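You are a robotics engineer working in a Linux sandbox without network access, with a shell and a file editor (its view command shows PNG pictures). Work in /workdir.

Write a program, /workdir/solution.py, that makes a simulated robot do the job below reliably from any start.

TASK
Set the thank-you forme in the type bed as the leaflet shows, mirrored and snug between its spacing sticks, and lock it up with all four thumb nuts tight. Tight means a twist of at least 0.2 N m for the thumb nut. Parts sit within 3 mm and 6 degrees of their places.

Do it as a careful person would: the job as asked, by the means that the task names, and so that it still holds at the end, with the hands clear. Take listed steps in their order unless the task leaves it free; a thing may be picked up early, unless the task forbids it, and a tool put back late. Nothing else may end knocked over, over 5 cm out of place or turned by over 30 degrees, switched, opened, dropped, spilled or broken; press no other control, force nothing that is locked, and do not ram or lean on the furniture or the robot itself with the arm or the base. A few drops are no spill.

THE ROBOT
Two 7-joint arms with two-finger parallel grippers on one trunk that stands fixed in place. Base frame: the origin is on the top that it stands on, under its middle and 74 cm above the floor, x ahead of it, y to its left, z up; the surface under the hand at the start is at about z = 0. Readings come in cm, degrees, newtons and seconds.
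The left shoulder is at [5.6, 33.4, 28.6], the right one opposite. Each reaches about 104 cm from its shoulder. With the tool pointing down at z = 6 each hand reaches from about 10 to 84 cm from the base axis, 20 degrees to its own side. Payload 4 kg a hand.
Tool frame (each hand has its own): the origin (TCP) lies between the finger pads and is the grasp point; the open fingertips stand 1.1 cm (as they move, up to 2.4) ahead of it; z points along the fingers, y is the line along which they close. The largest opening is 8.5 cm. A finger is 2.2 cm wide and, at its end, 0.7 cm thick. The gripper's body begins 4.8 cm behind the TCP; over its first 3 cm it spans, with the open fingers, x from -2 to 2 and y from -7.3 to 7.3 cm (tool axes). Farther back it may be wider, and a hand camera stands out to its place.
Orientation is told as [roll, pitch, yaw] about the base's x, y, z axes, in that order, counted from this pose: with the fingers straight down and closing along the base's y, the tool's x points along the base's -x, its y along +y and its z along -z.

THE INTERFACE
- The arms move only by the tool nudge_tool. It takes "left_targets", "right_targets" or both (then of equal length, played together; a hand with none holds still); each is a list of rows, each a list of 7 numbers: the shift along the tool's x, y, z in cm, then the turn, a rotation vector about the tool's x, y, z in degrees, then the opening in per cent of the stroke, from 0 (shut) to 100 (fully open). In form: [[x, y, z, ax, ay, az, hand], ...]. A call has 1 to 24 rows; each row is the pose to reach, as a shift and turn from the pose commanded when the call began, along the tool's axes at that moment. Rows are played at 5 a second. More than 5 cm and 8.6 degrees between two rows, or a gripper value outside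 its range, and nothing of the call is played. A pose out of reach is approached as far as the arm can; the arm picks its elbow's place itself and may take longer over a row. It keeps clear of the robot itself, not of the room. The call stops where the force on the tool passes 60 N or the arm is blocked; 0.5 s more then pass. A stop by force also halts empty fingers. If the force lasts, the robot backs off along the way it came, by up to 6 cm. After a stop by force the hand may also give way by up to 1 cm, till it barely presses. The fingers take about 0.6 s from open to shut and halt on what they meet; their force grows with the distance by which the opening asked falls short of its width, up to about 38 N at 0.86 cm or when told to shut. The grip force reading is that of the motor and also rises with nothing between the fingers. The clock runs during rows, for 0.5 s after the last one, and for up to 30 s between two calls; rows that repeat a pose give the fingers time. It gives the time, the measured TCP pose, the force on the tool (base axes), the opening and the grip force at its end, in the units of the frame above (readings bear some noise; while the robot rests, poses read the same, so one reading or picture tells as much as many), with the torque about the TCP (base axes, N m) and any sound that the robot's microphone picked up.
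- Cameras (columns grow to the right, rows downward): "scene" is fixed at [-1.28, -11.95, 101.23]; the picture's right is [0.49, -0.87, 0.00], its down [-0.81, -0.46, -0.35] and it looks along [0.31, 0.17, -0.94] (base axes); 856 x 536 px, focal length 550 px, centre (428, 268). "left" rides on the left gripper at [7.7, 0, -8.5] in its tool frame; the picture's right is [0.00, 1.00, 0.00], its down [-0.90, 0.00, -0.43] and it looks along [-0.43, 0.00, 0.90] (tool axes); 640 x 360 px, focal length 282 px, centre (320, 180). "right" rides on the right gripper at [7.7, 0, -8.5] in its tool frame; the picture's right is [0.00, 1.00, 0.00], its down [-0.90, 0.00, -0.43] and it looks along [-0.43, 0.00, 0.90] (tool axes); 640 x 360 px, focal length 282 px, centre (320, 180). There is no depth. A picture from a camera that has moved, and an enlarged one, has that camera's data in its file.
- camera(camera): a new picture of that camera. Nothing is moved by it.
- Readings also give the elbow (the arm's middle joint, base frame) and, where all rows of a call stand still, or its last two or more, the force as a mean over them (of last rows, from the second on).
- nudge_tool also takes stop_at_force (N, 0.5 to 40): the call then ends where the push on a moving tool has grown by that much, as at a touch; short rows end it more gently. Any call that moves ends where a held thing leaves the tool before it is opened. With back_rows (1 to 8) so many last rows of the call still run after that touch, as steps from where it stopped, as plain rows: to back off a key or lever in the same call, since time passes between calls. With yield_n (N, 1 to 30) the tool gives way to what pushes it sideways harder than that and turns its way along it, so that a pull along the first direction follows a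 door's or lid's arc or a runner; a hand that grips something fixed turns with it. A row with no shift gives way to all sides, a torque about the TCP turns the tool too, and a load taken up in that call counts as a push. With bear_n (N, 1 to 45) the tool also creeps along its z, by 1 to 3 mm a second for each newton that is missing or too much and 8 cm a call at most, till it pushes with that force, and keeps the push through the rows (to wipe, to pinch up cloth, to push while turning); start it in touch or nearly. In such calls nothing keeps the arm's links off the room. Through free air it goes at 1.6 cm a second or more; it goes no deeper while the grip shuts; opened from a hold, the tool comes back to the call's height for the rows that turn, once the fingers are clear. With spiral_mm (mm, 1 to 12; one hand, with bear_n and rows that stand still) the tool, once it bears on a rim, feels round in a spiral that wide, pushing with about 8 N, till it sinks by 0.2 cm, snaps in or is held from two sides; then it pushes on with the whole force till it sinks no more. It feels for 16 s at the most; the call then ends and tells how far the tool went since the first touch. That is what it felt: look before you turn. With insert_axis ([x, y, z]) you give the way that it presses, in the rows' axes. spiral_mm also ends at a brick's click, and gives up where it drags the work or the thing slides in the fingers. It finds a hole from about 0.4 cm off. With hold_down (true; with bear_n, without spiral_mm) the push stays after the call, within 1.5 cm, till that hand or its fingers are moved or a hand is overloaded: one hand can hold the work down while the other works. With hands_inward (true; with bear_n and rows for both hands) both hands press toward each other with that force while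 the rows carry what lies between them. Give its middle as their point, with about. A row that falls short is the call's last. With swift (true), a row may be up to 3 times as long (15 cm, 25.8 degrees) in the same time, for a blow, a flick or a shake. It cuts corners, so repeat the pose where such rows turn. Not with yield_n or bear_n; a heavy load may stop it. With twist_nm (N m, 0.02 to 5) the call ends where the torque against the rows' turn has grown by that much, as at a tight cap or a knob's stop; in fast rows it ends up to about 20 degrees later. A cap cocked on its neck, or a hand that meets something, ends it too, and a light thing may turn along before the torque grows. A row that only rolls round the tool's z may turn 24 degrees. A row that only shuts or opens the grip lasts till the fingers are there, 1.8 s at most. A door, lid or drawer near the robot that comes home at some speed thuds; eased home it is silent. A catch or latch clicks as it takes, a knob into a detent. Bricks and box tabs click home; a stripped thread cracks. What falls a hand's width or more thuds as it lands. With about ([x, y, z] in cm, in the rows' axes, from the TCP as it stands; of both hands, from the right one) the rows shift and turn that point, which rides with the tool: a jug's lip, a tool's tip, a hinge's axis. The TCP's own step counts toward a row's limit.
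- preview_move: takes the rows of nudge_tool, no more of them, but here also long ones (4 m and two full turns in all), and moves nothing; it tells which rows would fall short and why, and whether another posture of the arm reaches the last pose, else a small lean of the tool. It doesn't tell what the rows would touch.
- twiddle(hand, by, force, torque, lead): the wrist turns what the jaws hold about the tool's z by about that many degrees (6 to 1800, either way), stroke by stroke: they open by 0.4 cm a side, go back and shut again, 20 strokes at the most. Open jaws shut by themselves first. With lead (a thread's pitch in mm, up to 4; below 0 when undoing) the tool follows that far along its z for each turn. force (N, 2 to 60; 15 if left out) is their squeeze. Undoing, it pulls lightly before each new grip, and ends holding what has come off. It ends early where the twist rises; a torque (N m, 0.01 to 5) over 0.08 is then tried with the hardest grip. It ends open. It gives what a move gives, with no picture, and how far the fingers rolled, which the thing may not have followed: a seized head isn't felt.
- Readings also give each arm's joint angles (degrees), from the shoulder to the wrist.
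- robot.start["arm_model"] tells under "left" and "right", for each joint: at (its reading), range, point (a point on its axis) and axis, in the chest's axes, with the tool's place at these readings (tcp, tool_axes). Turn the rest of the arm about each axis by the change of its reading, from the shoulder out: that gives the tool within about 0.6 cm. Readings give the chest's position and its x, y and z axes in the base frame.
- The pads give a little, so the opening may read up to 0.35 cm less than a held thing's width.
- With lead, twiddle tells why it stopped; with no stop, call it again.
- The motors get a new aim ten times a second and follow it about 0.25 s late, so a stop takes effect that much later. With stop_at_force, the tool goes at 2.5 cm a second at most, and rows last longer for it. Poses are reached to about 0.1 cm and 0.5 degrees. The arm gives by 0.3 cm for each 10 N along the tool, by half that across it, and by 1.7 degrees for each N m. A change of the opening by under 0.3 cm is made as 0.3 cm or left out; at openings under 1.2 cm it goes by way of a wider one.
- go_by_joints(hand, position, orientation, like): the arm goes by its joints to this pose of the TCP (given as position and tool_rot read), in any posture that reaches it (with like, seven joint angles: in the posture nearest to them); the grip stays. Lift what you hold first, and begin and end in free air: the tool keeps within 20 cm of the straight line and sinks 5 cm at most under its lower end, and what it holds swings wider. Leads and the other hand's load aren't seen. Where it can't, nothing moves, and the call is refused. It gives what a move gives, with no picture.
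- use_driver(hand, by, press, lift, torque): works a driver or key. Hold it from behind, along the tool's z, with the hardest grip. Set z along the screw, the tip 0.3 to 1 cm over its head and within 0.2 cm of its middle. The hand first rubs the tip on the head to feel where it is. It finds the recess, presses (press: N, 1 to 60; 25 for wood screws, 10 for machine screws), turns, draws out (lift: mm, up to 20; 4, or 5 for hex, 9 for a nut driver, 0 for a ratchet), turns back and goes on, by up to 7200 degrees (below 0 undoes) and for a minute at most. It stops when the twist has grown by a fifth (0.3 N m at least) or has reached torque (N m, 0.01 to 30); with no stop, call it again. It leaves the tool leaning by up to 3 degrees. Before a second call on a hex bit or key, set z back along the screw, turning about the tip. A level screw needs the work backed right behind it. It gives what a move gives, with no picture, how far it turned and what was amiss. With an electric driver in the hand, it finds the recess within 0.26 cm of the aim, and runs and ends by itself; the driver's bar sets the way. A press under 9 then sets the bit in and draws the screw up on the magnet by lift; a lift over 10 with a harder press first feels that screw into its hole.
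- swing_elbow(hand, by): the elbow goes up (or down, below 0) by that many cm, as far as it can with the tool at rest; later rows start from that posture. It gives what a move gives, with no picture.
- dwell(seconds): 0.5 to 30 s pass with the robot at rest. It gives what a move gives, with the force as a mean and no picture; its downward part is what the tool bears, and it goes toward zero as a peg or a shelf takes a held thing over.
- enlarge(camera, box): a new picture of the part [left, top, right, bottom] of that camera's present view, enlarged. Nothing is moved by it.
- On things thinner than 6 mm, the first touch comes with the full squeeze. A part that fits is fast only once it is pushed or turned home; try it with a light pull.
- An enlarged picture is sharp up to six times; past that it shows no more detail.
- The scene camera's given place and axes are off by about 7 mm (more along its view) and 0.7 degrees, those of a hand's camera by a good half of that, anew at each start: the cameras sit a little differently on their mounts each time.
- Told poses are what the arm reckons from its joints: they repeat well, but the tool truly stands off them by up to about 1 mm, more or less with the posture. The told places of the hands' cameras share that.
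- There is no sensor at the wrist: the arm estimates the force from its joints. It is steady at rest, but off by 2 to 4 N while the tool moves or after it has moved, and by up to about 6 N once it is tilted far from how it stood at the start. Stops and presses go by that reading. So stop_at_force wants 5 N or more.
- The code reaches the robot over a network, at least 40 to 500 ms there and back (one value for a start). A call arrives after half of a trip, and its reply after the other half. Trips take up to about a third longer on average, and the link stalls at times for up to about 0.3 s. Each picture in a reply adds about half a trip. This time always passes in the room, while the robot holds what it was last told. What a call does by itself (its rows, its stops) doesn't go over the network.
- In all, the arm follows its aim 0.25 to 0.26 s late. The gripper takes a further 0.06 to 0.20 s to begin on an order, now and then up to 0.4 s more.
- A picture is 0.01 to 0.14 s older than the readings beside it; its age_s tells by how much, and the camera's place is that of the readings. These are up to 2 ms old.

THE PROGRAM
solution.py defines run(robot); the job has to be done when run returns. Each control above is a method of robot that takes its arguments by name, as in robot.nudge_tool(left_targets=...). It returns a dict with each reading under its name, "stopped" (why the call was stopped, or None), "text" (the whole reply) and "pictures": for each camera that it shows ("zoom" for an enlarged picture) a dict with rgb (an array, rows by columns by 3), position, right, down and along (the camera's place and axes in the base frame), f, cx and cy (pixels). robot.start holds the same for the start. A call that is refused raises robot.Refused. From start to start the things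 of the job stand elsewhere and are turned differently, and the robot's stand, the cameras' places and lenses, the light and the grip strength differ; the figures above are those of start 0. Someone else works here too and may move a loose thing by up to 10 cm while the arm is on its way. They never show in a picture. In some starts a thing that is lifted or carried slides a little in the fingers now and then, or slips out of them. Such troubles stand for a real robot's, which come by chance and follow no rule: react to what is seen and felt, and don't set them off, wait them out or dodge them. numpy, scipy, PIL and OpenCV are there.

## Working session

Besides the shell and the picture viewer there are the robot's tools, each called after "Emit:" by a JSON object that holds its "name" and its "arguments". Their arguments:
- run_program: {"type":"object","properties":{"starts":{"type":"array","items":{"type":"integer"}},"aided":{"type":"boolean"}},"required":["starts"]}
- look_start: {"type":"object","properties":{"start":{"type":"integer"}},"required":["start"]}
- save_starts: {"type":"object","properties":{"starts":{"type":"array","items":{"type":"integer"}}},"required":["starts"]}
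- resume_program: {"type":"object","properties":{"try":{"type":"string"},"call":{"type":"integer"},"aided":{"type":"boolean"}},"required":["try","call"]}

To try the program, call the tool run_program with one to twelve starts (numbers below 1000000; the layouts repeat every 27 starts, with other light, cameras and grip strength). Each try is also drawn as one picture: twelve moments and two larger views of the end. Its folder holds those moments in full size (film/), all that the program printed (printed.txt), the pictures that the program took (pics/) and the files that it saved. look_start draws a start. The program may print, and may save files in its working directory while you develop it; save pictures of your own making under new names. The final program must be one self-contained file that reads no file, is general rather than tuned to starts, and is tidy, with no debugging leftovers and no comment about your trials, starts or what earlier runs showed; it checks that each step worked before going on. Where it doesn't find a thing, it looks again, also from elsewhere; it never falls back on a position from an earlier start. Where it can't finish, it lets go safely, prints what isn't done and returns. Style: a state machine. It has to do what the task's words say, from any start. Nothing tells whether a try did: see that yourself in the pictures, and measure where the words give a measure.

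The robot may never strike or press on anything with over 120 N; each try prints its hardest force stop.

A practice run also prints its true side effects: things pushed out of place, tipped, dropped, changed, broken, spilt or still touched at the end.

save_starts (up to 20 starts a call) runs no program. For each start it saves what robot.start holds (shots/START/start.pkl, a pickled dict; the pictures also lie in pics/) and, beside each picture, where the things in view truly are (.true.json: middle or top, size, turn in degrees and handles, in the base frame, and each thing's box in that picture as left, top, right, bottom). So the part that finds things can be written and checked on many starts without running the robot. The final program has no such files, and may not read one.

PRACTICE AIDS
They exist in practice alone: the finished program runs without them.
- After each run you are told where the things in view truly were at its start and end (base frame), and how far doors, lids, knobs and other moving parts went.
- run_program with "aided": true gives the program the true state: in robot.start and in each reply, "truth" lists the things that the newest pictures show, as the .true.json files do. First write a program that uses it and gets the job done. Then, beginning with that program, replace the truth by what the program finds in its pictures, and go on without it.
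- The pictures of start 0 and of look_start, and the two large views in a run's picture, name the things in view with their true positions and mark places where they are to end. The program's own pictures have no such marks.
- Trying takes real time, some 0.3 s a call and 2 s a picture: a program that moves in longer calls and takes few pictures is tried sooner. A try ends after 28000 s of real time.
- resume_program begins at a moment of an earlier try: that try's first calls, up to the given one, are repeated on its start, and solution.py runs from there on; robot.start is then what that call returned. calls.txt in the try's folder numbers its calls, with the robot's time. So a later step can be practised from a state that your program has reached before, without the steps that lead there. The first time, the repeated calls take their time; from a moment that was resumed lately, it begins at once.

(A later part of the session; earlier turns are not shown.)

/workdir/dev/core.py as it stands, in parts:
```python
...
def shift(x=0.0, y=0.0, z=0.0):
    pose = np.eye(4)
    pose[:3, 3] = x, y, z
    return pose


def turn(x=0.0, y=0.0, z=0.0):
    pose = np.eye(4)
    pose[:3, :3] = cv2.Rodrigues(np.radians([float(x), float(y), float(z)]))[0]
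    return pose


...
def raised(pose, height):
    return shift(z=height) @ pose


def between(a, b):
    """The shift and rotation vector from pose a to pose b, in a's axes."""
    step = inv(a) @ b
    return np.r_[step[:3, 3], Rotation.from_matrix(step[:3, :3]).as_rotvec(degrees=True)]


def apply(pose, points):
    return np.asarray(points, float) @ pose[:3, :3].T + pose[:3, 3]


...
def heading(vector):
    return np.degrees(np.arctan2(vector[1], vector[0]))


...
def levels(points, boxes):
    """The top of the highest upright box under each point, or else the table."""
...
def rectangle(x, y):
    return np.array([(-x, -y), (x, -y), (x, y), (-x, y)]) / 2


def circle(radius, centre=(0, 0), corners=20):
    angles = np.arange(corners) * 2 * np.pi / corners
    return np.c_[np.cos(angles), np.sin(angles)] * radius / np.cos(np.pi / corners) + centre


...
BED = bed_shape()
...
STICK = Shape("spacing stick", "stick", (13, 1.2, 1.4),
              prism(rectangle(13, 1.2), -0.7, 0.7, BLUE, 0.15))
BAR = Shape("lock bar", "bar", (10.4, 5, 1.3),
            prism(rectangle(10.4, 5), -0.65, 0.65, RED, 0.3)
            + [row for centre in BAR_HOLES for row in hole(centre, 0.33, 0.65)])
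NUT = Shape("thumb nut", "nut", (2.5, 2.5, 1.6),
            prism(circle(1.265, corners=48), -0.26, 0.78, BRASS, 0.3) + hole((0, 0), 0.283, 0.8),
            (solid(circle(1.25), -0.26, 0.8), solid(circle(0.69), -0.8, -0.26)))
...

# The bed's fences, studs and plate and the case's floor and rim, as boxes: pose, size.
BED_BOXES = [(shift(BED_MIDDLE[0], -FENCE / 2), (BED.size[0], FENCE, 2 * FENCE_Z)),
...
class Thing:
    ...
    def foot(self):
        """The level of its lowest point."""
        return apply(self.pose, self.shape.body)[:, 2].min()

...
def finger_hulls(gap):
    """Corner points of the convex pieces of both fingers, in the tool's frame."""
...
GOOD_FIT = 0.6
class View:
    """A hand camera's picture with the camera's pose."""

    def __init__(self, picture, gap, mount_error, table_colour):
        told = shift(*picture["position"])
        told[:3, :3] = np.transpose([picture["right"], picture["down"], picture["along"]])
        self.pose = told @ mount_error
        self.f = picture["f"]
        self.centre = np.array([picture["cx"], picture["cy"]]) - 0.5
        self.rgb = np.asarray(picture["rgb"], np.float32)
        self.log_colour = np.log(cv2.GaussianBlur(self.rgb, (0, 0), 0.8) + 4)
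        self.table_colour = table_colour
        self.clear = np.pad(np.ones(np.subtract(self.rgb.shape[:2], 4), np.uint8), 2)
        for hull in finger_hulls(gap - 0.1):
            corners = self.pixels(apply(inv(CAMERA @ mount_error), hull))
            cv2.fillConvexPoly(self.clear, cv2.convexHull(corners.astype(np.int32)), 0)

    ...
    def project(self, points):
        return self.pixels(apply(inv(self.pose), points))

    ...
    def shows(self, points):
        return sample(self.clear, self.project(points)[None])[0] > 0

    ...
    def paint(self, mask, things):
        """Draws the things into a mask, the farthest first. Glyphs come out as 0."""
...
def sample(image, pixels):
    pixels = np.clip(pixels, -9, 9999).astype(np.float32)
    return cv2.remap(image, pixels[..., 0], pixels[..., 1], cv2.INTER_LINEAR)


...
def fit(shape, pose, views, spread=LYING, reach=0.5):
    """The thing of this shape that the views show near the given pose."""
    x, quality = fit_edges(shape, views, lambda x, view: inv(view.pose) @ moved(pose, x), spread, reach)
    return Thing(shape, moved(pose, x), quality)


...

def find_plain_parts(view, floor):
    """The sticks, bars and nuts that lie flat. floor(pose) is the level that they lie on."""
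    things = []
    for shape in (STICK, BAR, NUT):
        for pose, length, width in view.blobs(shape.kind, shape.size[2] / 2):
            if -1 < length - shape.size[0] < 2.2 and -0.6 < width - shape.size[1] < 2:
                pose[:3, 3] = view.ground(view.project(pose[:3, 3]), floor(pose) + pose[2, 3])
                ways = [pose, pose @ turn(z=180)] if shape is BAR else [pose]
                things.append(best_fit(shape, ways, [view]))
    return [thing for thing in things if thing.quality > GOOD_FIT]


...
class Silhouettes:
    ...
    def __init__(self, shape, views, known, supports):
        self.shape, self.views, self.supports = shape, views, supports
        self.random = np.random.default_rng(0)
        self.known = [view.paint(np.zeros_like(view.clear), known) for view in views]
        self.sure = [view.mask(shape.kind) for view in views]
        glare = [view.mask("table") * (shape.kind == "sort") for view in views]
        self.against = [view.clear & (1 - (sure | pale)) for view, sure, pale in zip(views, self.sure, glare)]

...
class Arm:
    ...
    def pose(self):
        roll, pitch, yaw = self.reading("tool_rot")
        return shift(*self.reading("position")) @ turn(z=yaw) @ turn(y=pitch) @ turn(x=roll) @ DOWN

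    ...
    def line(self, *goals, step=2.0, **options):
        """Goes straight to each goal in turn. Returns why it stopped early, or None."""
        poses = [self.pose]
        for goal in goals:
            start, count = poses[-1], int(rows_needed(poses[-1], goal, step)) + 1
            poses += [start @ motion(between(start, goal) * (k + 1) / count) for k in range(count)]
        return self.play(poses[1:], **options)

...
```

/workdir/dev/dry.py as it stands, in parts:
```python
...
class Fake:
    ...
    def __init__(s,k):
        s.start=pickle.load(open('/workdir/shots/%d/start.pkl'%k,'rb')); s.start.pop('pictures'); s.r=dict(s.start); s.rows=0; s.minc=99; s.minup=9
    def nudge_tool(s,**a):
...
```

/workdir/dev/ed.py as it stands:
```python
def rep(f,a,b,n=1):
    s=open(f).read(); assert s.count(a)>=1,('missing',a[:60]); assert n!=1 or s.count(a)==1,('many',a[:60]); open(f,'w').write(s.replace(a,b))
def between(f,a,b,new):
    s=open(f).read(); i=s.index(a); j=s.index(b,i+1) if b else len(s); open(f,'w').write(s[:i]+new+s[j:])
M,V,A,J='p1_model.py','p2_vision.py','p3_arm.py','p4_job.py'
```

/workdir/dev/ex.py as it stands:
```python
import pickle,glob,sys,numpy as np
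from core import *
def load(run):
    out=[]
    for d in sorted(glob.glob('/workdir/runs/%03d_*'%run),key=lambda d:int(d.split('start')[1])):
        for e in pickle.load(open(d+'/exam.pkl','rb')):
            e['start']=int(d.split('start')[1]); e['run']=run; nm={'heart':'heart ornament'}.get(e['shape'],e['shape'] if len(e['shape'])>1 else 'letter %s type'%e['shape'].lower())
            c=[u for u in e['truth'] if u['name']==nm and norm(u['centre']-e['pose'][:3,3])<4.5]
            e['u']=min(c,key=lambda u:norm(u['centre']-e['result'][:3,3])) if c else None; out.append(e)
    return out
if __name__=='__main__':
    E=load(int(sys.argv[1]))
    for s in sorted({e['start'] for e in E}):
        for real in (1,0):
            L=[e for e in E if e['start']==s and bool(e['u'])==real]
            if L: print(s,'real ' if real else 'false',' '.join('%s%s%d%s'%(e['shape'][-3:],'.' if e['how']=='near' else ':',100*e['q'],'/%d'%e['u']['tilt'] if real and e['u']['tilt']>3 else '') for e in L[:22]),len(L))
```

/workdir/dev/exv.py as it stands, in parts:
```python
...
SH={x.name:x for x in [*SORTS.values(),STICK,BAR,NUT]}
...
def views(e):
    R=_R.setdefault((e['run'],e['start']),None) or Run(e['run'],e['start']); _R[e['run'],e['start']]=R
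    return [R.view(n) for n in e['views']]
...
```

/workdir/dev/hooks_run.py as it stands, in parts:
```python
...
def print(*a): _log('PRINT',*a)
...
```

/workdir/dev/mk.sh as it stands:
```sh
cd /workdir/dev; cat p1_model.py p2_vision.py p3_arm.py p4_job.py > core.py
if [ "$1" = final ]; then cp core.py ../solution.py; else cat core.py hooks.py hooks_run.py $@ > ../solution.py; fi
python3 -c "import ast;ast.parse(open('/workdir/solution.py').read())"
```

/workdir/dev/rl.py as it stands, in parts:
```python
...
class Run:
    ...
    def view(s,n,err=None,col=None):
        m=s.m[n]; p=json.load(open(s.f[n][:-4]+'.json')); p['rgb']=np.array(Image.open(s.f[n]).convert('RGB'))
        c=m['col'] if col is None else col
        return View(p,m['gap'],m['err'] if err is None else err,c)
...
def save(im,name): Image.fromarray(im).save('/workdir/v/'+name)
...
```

View /workdir/v/a.png

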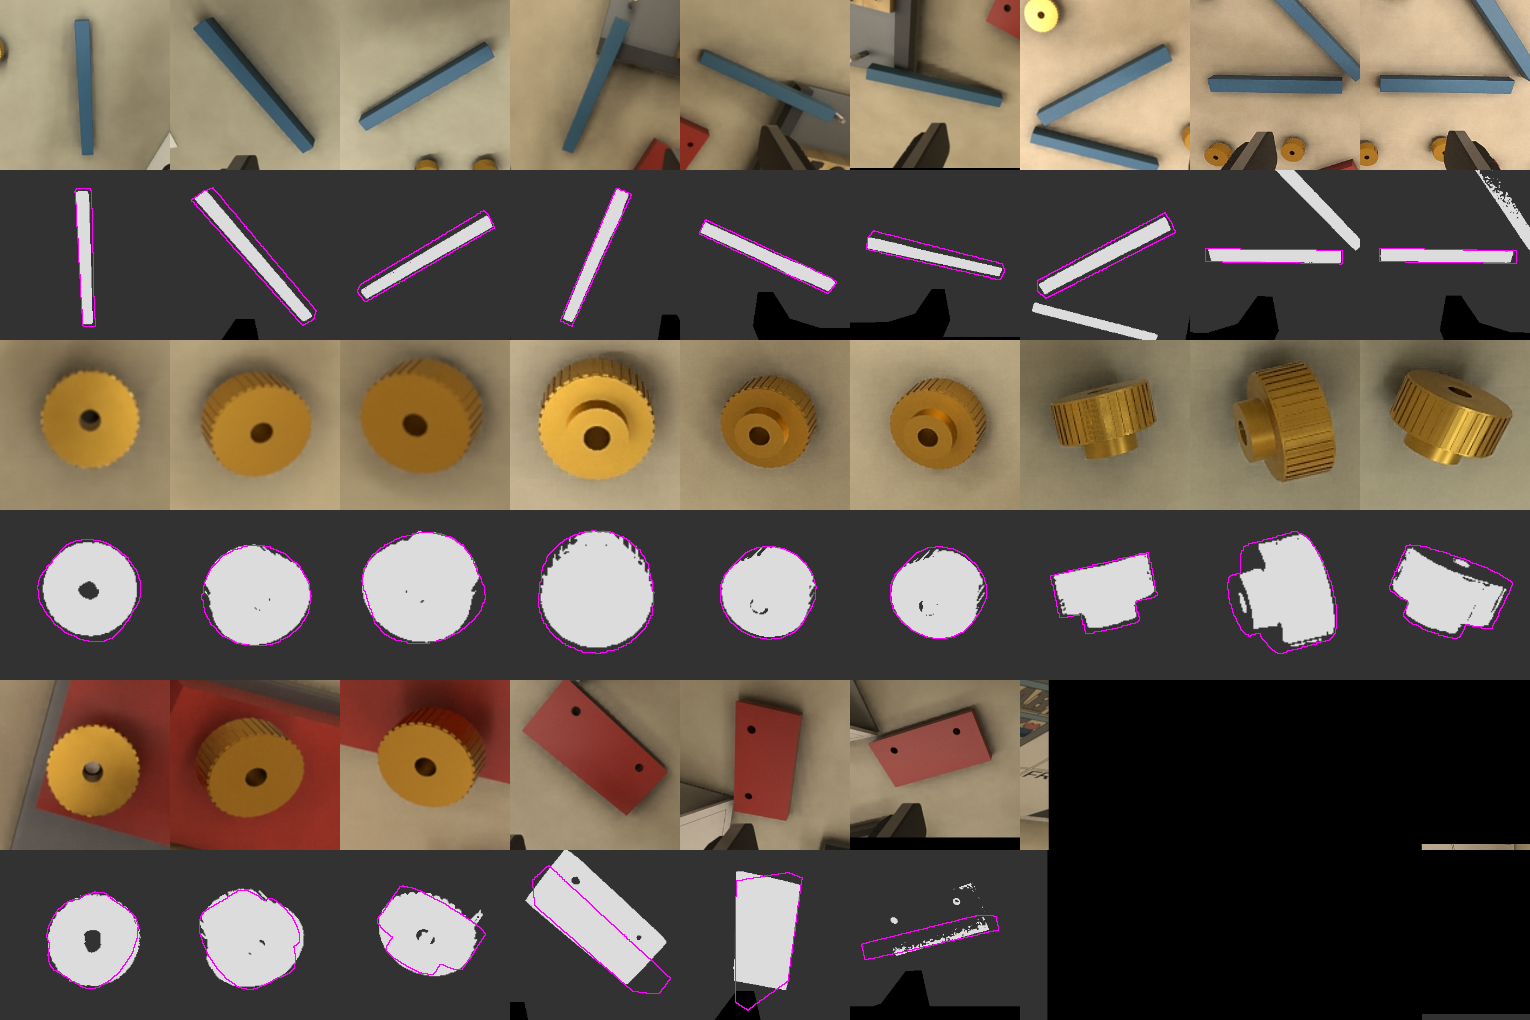

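```bash
cd /workdir/dev && cat > cs.py <<'EOF'
from exv import *
rng=np.random.default_rng(0); P={k:[] for k in('stick','bar','nut','other','sort','bed')}
NM={'spacing stick':STICK,'lock bar':BAR,'thumb nut':NUT}
for s in range(12):
    R=Run(13,s); ns=[m['n'] for m in R.meta if m['truth'] and m['n']>60]
    for n in rng.choice(ns,30,replace=False):
        v=R.view(n); c=v.log_colour-v.table_colour; F=np.dstack([c[...,0]-c[...,1],c[...,1]-c[...,2],c[...,1]-np.percentile(c[...,1],75)])
        for u in R.m[n]['truth']:
            sh=NM.get(u['name'])
            if not sh or u['tilt']>2 or u['centre'][2]>1: continue
            p=shift(*u['centre'])@turn(z=u['yaw']+180)
            if not v.shows(apply(p,sh.corners)).all() or v.f/norm(p[:3,3]-v.pose[:3,3])<12: continue
            t=fit(sh,p,[v])
            if t.quality<.75: continue
            m=cv2.erode(v.paint(np.zeros_like(v.clear),[t]),np.ones((4,4)))>0; f=F[m]; P[sh.kind].append(f[rng.integers(len(f),size=400)])
        bed=R.m[n]['bed']; pts=np.c_[rng.uniform(-1.3,18.4,600),rng.uniform(-1.3,16,600),np.ones(600)]; pts=apply(bed,pts); pts=pts[v.shows(pts)]
        if len(pts): P['bed'].append(sample(F.astype(np.float32),v.project(pts)[None])[0])
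pickle.dump(P,open('/tmp/P.pkl','wb'))
EOF
python3 cs.py; cat > cs2.py <<'EOF'
from exv import *
P=pickle.load(open('/tmp/P.pkl','rb')); T=[]
for k in('stick','bar','nut','bed'):
    f=np.vstack(P[k]); im=np.full((500,380,3),255,np.uint8); X=lambda r,y:(int(150+r*140),int(350-y*180))
    for g in np.arange(-1,2.1,.2): cv2.line(im,X(g,-2),X(g,3),(225,)*3 if abs(g)>.01 else (120,)*3); cv2.line(im,X(-2,g),X(3,g),(225,)*3 if abs(g)>.01 else (120,)*3)
    for r,y,l in f[np.random.permutation(len(f))[:30000]]:
        x=X(r,y)
        if 0<=x[0]<380 and 0<=x[1]<500: im[x[1],x[0]]=(0,0,0) if l<-1.4 else (0,0,255) if l<-.9 else (0,160,0) if l<-.4 else (255,0,0)
    cv2.putText(im,'%s %d'%(k,len(P[k])),(5,15),0,.5,(0,0,0)); T.append(im)
save(np.hstack(T),'a.png')
EOF
python3 cs2.py
```

```text
(no output)
```

View /workdir/v/a.png

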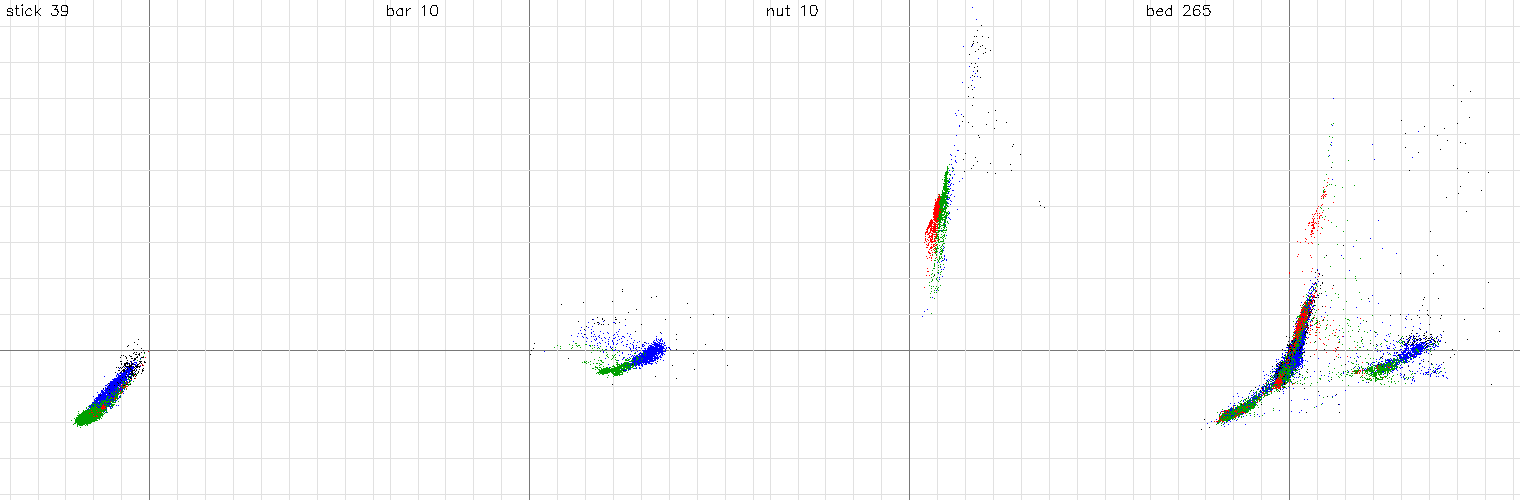

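```bash
cd /workdir/dev && cat > t2.py <<'EOF'
from exv import *
E=load(13); f=lambda s,n,k=0:[e for e in E if e['start']==s and e['shape'].endswith(n) and e['how']=='anywhere'][k]
for key in [(1,'ick'),(3,'ick'),(5,'ick'),(9,'ick',1),(10,'ick'),(10,'ick',7),(0,'nut'),(0,'nut',1),(4,'nut'),(4,'nut',1),(5,'nut'),(5,'nut',1),(6,'nut'),(6,'nut',2),(7,'bar',0),(7,'bar',3),(8,'bar')]:
    e=f(*key); V=views(e); sh=SH[e['shape']]; r=e['result']; out=[]
    base=shift(*r[:2,3])@turn(z=heading(r[:,0]))
    for R in {'stick':[turn(),turn(x=90)],'nut':[turn(),turn(x=180)],'bar':[turn(),turn(z=180)]}[sh.kind]:
        p=base@R; p=raised(p,levels(apply(p,.85*sh.body),e['supports']).max()-Thing(sh,p).foot)
        t=fit(sh,p,V,(1,1,.05,.05,.05,10),.7); t2=fit(sh,t.pose,V,(.3,.3,.5,10,10,10),.3)
        out.append('z%.2f q%.2f %s free z%.2f t%.0f q%.2f'%(t.pose[2,3],t.quality,[round(fit(sh,t.pose,[v]).quality,2) for v in V],t2.pose[2,3],norm(between(t.pose,t2.pose)[3:]),t2.quality))
    print(key,' | '.join(out))
EOF
python3 t2.py
```

```text
(1, 'ick') z0.66 q0.95 [0.97, 0.92, 0.99] free z0.63 t2 q0.92 | z0.54 q0.48 [0.56, 0.59, 0.58] free z0.57 t9 q0.56
(3, 'ick') z0.71 q0.93 [0.94, 0.98, 0.99] free z0.70 t1 q0.94 | z0.55 q0.58 [0.7, 0.59, 0.53] free z0.59 t6 q0.65
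(5, 'ick') z0.66 q0.94 [0.96, 0.99, 0.88] free z0.63 t0 q0.95 | z0.62 q0.49 [0.52, 0.54, 0.59] free z0.50 t4 q0.71
(9, 'ick', 1) z0.67 q0.75 [0.65, 0.69, 0.96] free z0.66 t2 q0.75 | z0.66 q0.53 [0.5, 0.6, 0.56] free z0.55 t10 q0.53
(10, 'ick') z0.61 q0.87 [0.94, 0.91, 0.86] free z0.58 t3 q0.86 | z0.55 q0.95 [0.95, 0.98, 0.97] free z0.53 t2 q0.92
(10, 'ick', 7) z0.67 q0.95 [0.91, 0.98, 0.99] free z0.68 t1 q0.95 | z0.58 q0.50 [0.58, 0.59, 0.54] free z0.57 t10 q0.71
(0, 'nut') z0.80 q0.92 [0.92, 0.97, 0.98] free z0.80 t11 q0.93 | z1.26 q0.81 [0.9, 0.96, 0.98] free z1.32 t4 q0.92
(0, 'nut', 1) z0.81 q0.93 [0.91, 0.94, 0.97] free z0.82 t1 q0.93 | z1.30 q0.88 [0.9, 0.91, 0.95] free z1.34 t3 q0.91
(4, 'nut') z0.31 q0.55 [0.72, 0.72, 0.71] free z0.23 t5 q0.63 | z0.75 q0.83 [0.94, 0.95, 0.95] free z0.75 t2 q0.83
(4, 'nut', 1) z0.44 q0.59 [0.85, 0.73, 0.71] free z0.33 t5 q0.66 | z0.83 q0.79 [0.85, 0.97, 0.96] free z0.84 t4 q0.83
(5, 'nut') z3.65 q0.93 [0.91, 0.99, 0.96] free z3.67 t8 q0.95 | z4.14 q0.84 [0.9, 0.97, 0.95] free z4.19 t3 q0.93
(5, 'nut', 1) z3.64 q0.87 [0.91, 0.99, 0.97] free z3.66 t1 q0.93 | z4.13 q0.85 [0.89, 0.99, 0.85] free z4.18 t4 q0.91
(6, 'nut') z3.68 q0.79 [0.91, 0.97, 0.97] free z3.70 t2 q0.81 | z4.16 q0.71 [0.88, 0.96, 0.96] free z4.23 t6 q0.77
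(6, 'nut', 2) z0.74 q0.88 [0.98, 0.99, 0.95] free z0.74 t6 q0.87 | z1.22 q0.85 [0.98, 0.96, 0.94] free z1.26 t4 q0.87
(7, 'bar', 0) z0.62 q0.71 [0.72, 0.74, 0.74] free z0.61 t0 q0.71 | z0.61 q0.97 [1.0, 1.0, 1.0] free z0.61 t0 q0.97
(7, 'bar', 3) z0.65 q0.64 [0.72, 0.56, 0.53] free z0.64 t1 q0.65 | z0.65 q0.90 [1.0, 0.98, 0.96] free z0.64 t1 q0.91
(8, 'bar') z0.65 q0.61 [0.74, 0.54, 0.57] free z0.65 t0 q0.61 | z0.65 q0.87 [1.0, 0.8, 0.83] free z0.65 t0 q0.87
```

```bash
cd /workdir/dev && cat > t3.py <<'EOF'
from exv import *
L=pickle.load(open('lay.pkl','rb'))
for s in (10,11):
    l=[x for x in open('/workdir/runs/013_start%d/log.txt'%s) if x.startswith('BED')][0].split(); L[s]=(shift(float(l[1]),float(l[2]))@turn(z=float(l[3])),*L[s][1:])
pickle.dump(L,open('lay.pkl','wb'))
for k in range(20):
    U={}
    for f in glob.glob('/workdir/shots/%d/pics/*.true.json'%k):
        d=json.load(open(f)); d=d if isinstance(d,list) else d.get('things',d)
        for u in d:
            if not any(w in u['name'] for w in('letter','heart','stick','bar','nut')): U[u['name']]=u
    print(k,[(n,apply(inv(L[k][0]),u['centre']).round(1).tolist() if L[k][0] is not None else 0,u['size'],u['yaw']) for n,u in U.items()])
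EOF
python3 t3.py | cut -c1-250 | head -8; grep -h -A3 "^STATE pick spacing" ../runs/013_start*/log.txt | grep "n3 " | awk '{for(i=1;i<=NF;i++) if($i=="q") print $(i-1)}' | sort -n | uniq -c | tr '\n' ' '; ls ../shots/7/pics
```

```text
0 []
1 []
2 []
3 []
4 []
5 []
6 []
7 []
      1 0.0       3 1.18       9 1.19      18 1.2       6 1.21       1 1.26 000_left.json
000_left.png
000_left.true.json
000_right.json
000_right.png
000_right.true.json
000_scene.json
000_scene.png
000_scene.true.json
```

View /workdir/runs/013_start7/film.png

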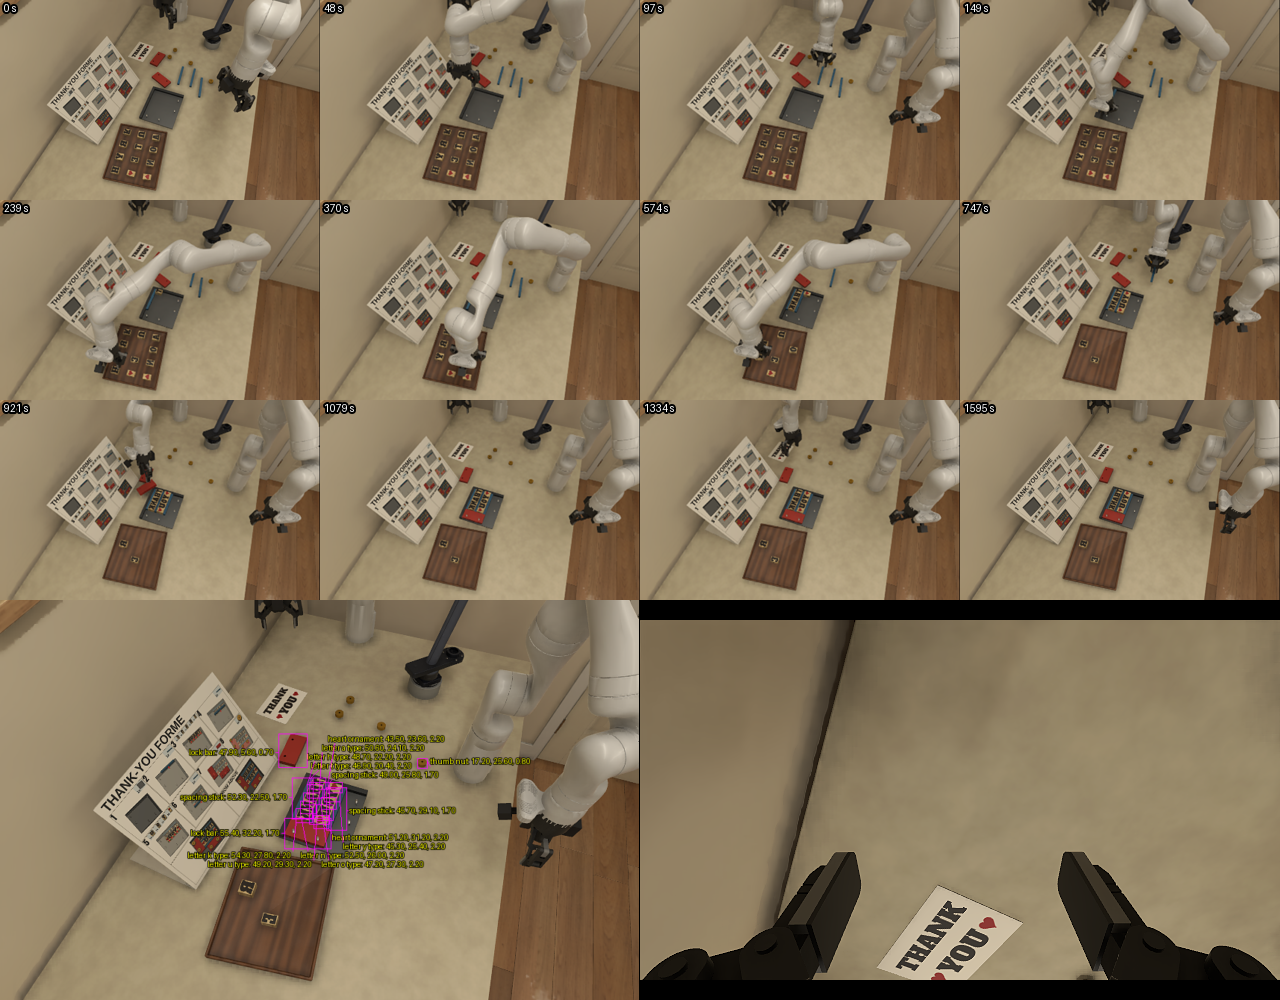

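```bash
cd /workdir/dev && grep -l -i "leaflet\|leaf" *.py | tr '\n' ' '; cat > t3.py <<'EOF'
from exv import *
L=pickle.load(open('lay.pkl','rb')); T=[]
for k in range(20):
    if L[k][0] is None: continue
    p=pickle.load(open('/workdir/shots/%d/start.pkl'%k,'rb'))['pictures']['scene']; v=View(p,8.5,np.eye(4),None)
    P=L[k][0]@shift(10,-9)@turn(x=31)
    xs=np.arange(-32,32,.2); zs=np.arange(36,-10,-.2); g=np.stack([*np.meshgrid(xs,zs)],-1); G=np.dstack([g[...,0],0*g[...,0],g[...,1]])
    im=sample(v.rgb,v.project(apply(P,G))).astype(np.uint8).copy()
    cv2.rectangle(im,(25,28),(295,180),(255,0,255)); cv2.putText(im,str(k),(3,15),0,.5,(255,255,0)); T.append(im)
T.append(T[0]*0); save(np.vstack([np.hstack(T[i:i+5]) for i in range(0,20,5)]),'a.png')
EOF
python3 t3.py; grep -A22 "STATE choose side" ../runs/013_start7/log.txt | head -24 | cut -c1-130
```

```text
core.py e1.py m2.py p1_model.py p3_arm.py p4_job.py why.py x2.py STATE choose side lock bar #483 real 829
 plan lock bar left lay_bar cost 0 w5.0 open 6.4 (36.95 -2.69 2.64 y-145.7 t0.0) -> (55.55 32.28 3.55 y-45.1 t0.0) lean  t0.0)
STATE approach side lock bar #483 real 829
   #484 nudge l n13  [44.54,10.64,13.74] [-4.4,3.9,103.5] [0.1,1.0,1.0] 6.41 q [ -5 107  40  43] t804  
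   #485 nudge l n12  [36.96,-2.63,10.67] [0.0,0.0,34.3] [0.3,-0.4,2.4] 6.41 q [-22  97  49  82] t807  
   #486 nudge l n5  [36.96,-2.73,5.65] [0.0,0.0,34.4] [0.4,0.0,0.7] 6.41 q [-20  99  42  79] t808  
   #487 look left f398
 seen lock bar (36.92 -2.80 0.66 y-145.6 t0.0) q0.99 ~lock ba d(0.12 -0.10 -0.04) y0 tilt0
STATE pick side lock bar #487 real 834
   #488 nudge l n11 {'stop_at_force': 10} [36.93,-2.74,2.66] [0.0,0.0,34.4] [0.2,0.5,0.5] 6.41 q [-18 100  38  78] t811  
   #489 nudge l n3  [36.93,-2.74,2.68] [0.1,0.0,34.4] [0.4,0.3,-0.1] 5.0 q [-18 100  38  78] t813  
    H [0.08, 0.1, 1.98] tilt 0 at [36.8, -2.7, 0.7] F 41.0
STATE carry side lock bar #489 real 837
   #490 nudge l n6  [36.9,-2.79,7.26] [0.1,0.0,34.4] [0.3,-0.2,-1.1] 5.0 q [-21  99  44  80] t814  
    H [0.09, 0.04, 2.06] tilt 0 at [36.8, -2.8, 5.2] F 40.9
   #491 nudge l n12  [45.32,5.54,11.5] [0.0,0.3,64.2] [-0.4,0.4,1.1] 0.0 q [-14  96  50  72] t817 stopped in row 9 (left hand): th
    H [-1.23, -2.3, 10.79] tilt 0 at [47.9, 5.6, 0.7] F 11.9
PRINT carry: stopped in row 9 (left hand): the held thing left the tool; the commanded pose is now the measured one
STATE recover side lock bar #491 real 842
   #492 dwell r n0 {'seconds': 1} [34.97,-32.95,12.86] [0.2,-0.1,69.8] [-0.3,-0.3,0.2] 1.57 q [ 29 130  37 -96] t818  
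   #493 nudge l n3  [45.31,5.59,12.02] [-0.1,0.3,64.1] [-0.3,0.3,0.9] 0.0 q [-15  95  50  72] t820  
    H [-1.2, -2.31, 11.32] tilt 0 at [47.9, 5.6, 0.7] F 28.9
   #494 nudge l n3  [45.31,5.59,12.0] [-0.1,0.3,64.2] [-0.3,0.4,1.0] 8.51 q [-15  95  50  72] t822  
--
```

View /workdir/v/a.png

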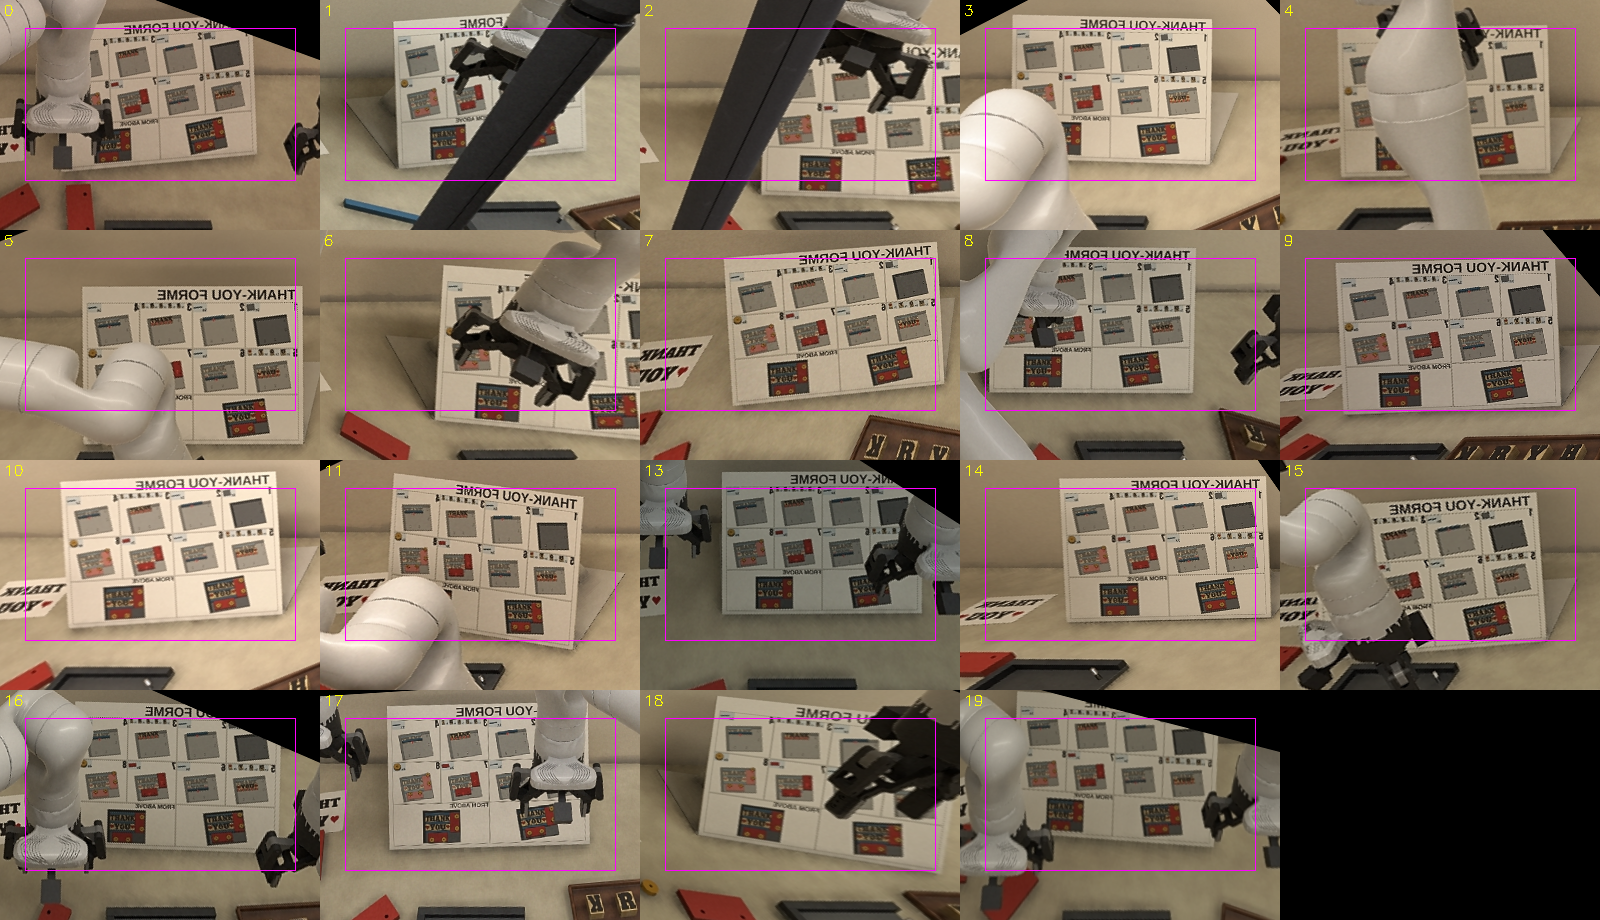

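```bash
cd /workdir/dev && cat > t4.py <<'EOF'
from exv import *
from scipy.optimize import least_squares
L=pickle.load(open('lay.pkl','rb'))
C={14:((960,460),[(1060,478),(1272,477),(1270,617),(1066,621)]),10:((0,460),[(61,481),(276,472),(283,613),(69,628)]),7:((640,230),[(724,260),(937,242),(944,384),(731,406)]),9:((1280,230),[(1337,263),(1555,260),(1562,406),(1342,415)]),3:((960,0),[(1013,15),(1214,19),(1210,164),None]),5:((0,230),[(83,287),(302,287),(303,443),None])}
D=[]
for k,(o,cs) in C.items():
    p=pickle.load(open('/workdir/shots/%d/start.pkl'%k,'rb'))['pictures']['scene']; v=View(p,8.5,np.eye(4),None); P=L[k][0]@shift(10,-9)@turn(x=31)
    D.append((k,v,[(i,v.project(apply(P,(-32+.2*(c[0]-o[0]),0,36-.2*(c[1]-o[1]))))) for i,c in enumerate(cs) if c]))
def pose(k,x,g): return L[k][0]@shift(x[0],x[1])@turn(z=x[2])@turn(x=g)
def res(x):
    g,w,h=x[:3]; K=np.array([(-w/2,0,h),(w/2,0,h),(w/2,0,0),(-w/2,0,0)])
    return np.concatenate([v.project(apply(pose(k,x[3+3*n:],g),K[i]))-px for n,(k,v,pp) in enumerate(D) for i,px in pp])
r=least_squares(res,[31,42,30]+[10,-9,0]*len(D)); print(r.x[:3].round(1),r.x[3:].reshape(-1,3).round(1).tolist(),np.abs(r.fun).max())
g,w,h=r.x[:3]; T=[]
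for n,(k,v,_) in enumerate(D[:4]):
    G=np.stack([*np.meshgrid(np.arange(-22,22,.05),np.arange(31,-1,-.05))],-1); T.append(sample(v.rgb,v.project(apply(pose(k,r.x[3+3*n:],g),np.dstack([G[...,0],0*G[...,0],G[...,1]])))))
im=np.mean(T,0).astype(np.uint8)
for x in range(-20,21,5): cv2.line(im,(440+20*x,0),(440+20*x,640),(0,255,0)); cv2.putText(im,str(x),(440+20*x,635),0,.4,(0,0,255))
for z in range(0,31,5): cv2.line(im,(0,620-20*z),(880,620-20*z),(0,255,0)); cv2.putText(im,str(z),(0,620-20*z),0,.4,(0,0,255))
save(im,'a.png')
EOF
python3 t4.py
```

```text
[30.6 42.3 29.9] [[15.2, -15.8, -2.6], [10.3, -13.5, -4.4], [16.8, -11.5, -5.4], [12.6, -8.7, -2.6], [6.0, -13.2, 2.1], [19.0, -1.9, 0.2]] 6.167300184663702
```

View /workdir/v/a.png

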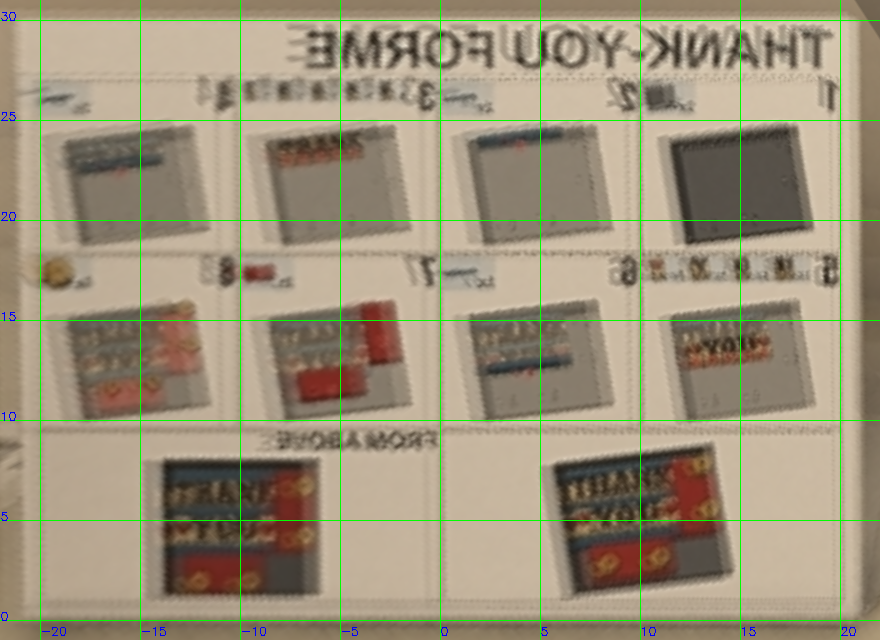

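```bash
cd /workdir/dev && cat > e.py <<'EOF'
from ed import *
rep(V,'"""A hand camera\'s picture with the camera\'s pose."""','"""A picture with its camera\'s pose. The fingers of a hand, open by gap, are left out of it."""')
rep(V,"def __init__(self, picture, gap, mount_error, table_colour):","def __init__(self, picture, gap=None, mount_error=np.eye(4), table_colour=None):")
rep(V,"for hull in finger_hulls(gap - 0.1):","for hull in () if gap is None else finger_hulls(gap - 0.1):")
rep(M,'''# The bed's fences, studs''','''# The leaflet leans back on its stand. The middles of its pictures are given from the middle of its foot.
LEAFLET_SIZE, LEAFLET_LEAN = (42, 29.7), 30
LEAFLET_PICTURES = [*product((-15, -5, 5, 15), [0], (13, 21.8)), (-10, 0, 4.8), (10, 0, 4.8)]

# The bed's fences, studs''')
rep(V,'''def find_plain_parts''','''def find_leaflet(view, bed):
    """The leaflet's pose in the bed's frame, from the borders of its pictures, and the share of them seen."""
    seen = fit(BED, bed, [view], (2, 2, 0.02, 0.05, 0.05, 1), 2.5)
    bed = seen.pose if seen.quality > GOOD_FIT else bed
    ring = circle(1, corners=12) @ [(3.5, 0, 0), (0, 0, 2.9)]
    points = np.array([[np.add(middle, ring * scale * (1.15 if middle[2] < 10 else 1))
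                        for middle in LEAFLET_PICTURES] for scale in (0.8, 1.25)]).reshape(2, -1, 3)
    green = cv2.GaussianBlur(view.log_colour[..., 1], (0, 0), 1.5)

    def borders(pose):
        inside, outside = sample(green, view.project(apply(bed @ pose, points)))
        return np.mean(np.tanh(5 * (outside - inside)) * (inside * outside > 0))

    leans = [turn(z=yaw) @ turn(x=LEAFLET_LEAN) for yaw in range(-12, 13, 2)]
    best = max((shift(x, y) @ lean for x, y, lean in product(np.arange(-10, 32, 0.7), np.arange(-24, 0, 0.6), leans)),
               key=borders)
    return best, borders(best)


def find_plain_parts''')
EOF
python3 e.py; sh mk.sh; cat > t3.py <<'EOF'
from exv import *
import time
L=pickle.load(open('lay.pkl','rb')); T=[]
for k in range(20):
    if L[k][0] is None: L[k]=(shift(45,10)@turn(z=45),)
    v=View(pickle.load(open('/workdir/shots/%d/start.pkl'%k,'rb'))['pictures']['scene']); t0=time.time()
    P,q=find_leaflet(v,L[k][0]); s=fit(BED,L[k][0],[v],(2,2,.02,.05,.05,1),2.5); print(k,P[:2,3].round(1),round(heading(P[:,0])),'q%.2f'%q,'bed %.2f'%s.quality,between(L[k][0],s.pose)[:2].round(1),'%.1fs'%(time.time()-t0))
    P=(s.pose if s.quality>.6 else L[k][0])@P
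    xs=np.arange(-26,26,.25); zs=np.arange(33,-4,-.25); g=np.stack([*np.meshgrid(xs,zs)],-1); G=np.dstack([g[...,0],0*g[...,0],g[...,1]])
    im=sample(v.rgb,v.project(apply(P,G))).astype(np.uint8).copy()
    cv2.rectangle(im,(20,13),(188,132),(255,0,255)); cv2.putText(im,str(k),(3,15),0,.5,(255,255,0)); T.append(im)
save(np.vstack([np.hstack(T[i:i+5]) for i in range(0,20,5)]),'a.png')
EOF
python3 t3.py
```

```text
0 [ 11.7 -13.2] -6 q0.78 bed 0.69 [-0.8  0.8] 1.4s
1 [ 15.9 -12.6] -6 q0.62 bed 0.76 [ 0.3 -1.3] 1.4s
2 [20.1 -5.4] 2 q0.79 bed 0.81 [0.9 0.7] 1.3s
3 [  6.1 -13.2] 2 q0.87 bed 0.29 [1.  0.7] 1.3s
4 [ 10.3 -10.2] -2 q0.55 bed 0.42 [1.8 2.4] 1.4s
5 [18.7 -1.8] 0 q0.72 bed 0.46 [1.  2.5] 1.3s
6 [20.8 -5.4] 8 q0.58 bed 0.54 [0.4 1. ] 1.3s
7 [ 16.6 -12.6] -6 q0.95 bed 0.84 [0.3 1. ] 1.3s
8 [  7.5 -12. ] 0 q0.74 bed 0.74 [-1.1 -0.7] 1.3s
9 [ 11.7 -10.8] -2 q0.95 bed 0.69 [0.7 1.8] 1.3s
10 [ 10.3 -13.2] -4 q0.95 bed 0.55 [-0.3 -0.3] 1.3s
11 [  8.2 -10.8] 10 q0.83 bed 0.35 [ 0. -1.] 1.8s
12 [ 25.  -16.8] -6 q0.50 bed 0.28 [-0.3 -2.9] 1.4s
13 [ 15.2 -13.8] 0 q0.80 bed 0.97 [0. 0.] 1.4s
14 [ 14.5 -15.6] -4 q0.94 bed 0.82 [0.2 0.1] 1.4s
15 [11. -6.] -8 q0.66 bed 0.67 [0.2 0.3] 1.4s
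16 [ 13.1 -12.6] 2 q0.91 bed 0.91 [ 0.1 -0.2] 1.4s
17 [ 11.7 -14.4] 0 q0.74 bed 0.73 [0.  0.5] 1.5s
18 [ 16.6 -12.6] 12 q0.76 bed 0.82 [-0.4 -0.5] 1.4s
19 [  8.2 -14.4] 4 q0.92 bed 0.95 [ 0.  -0.1] 1.3s
```

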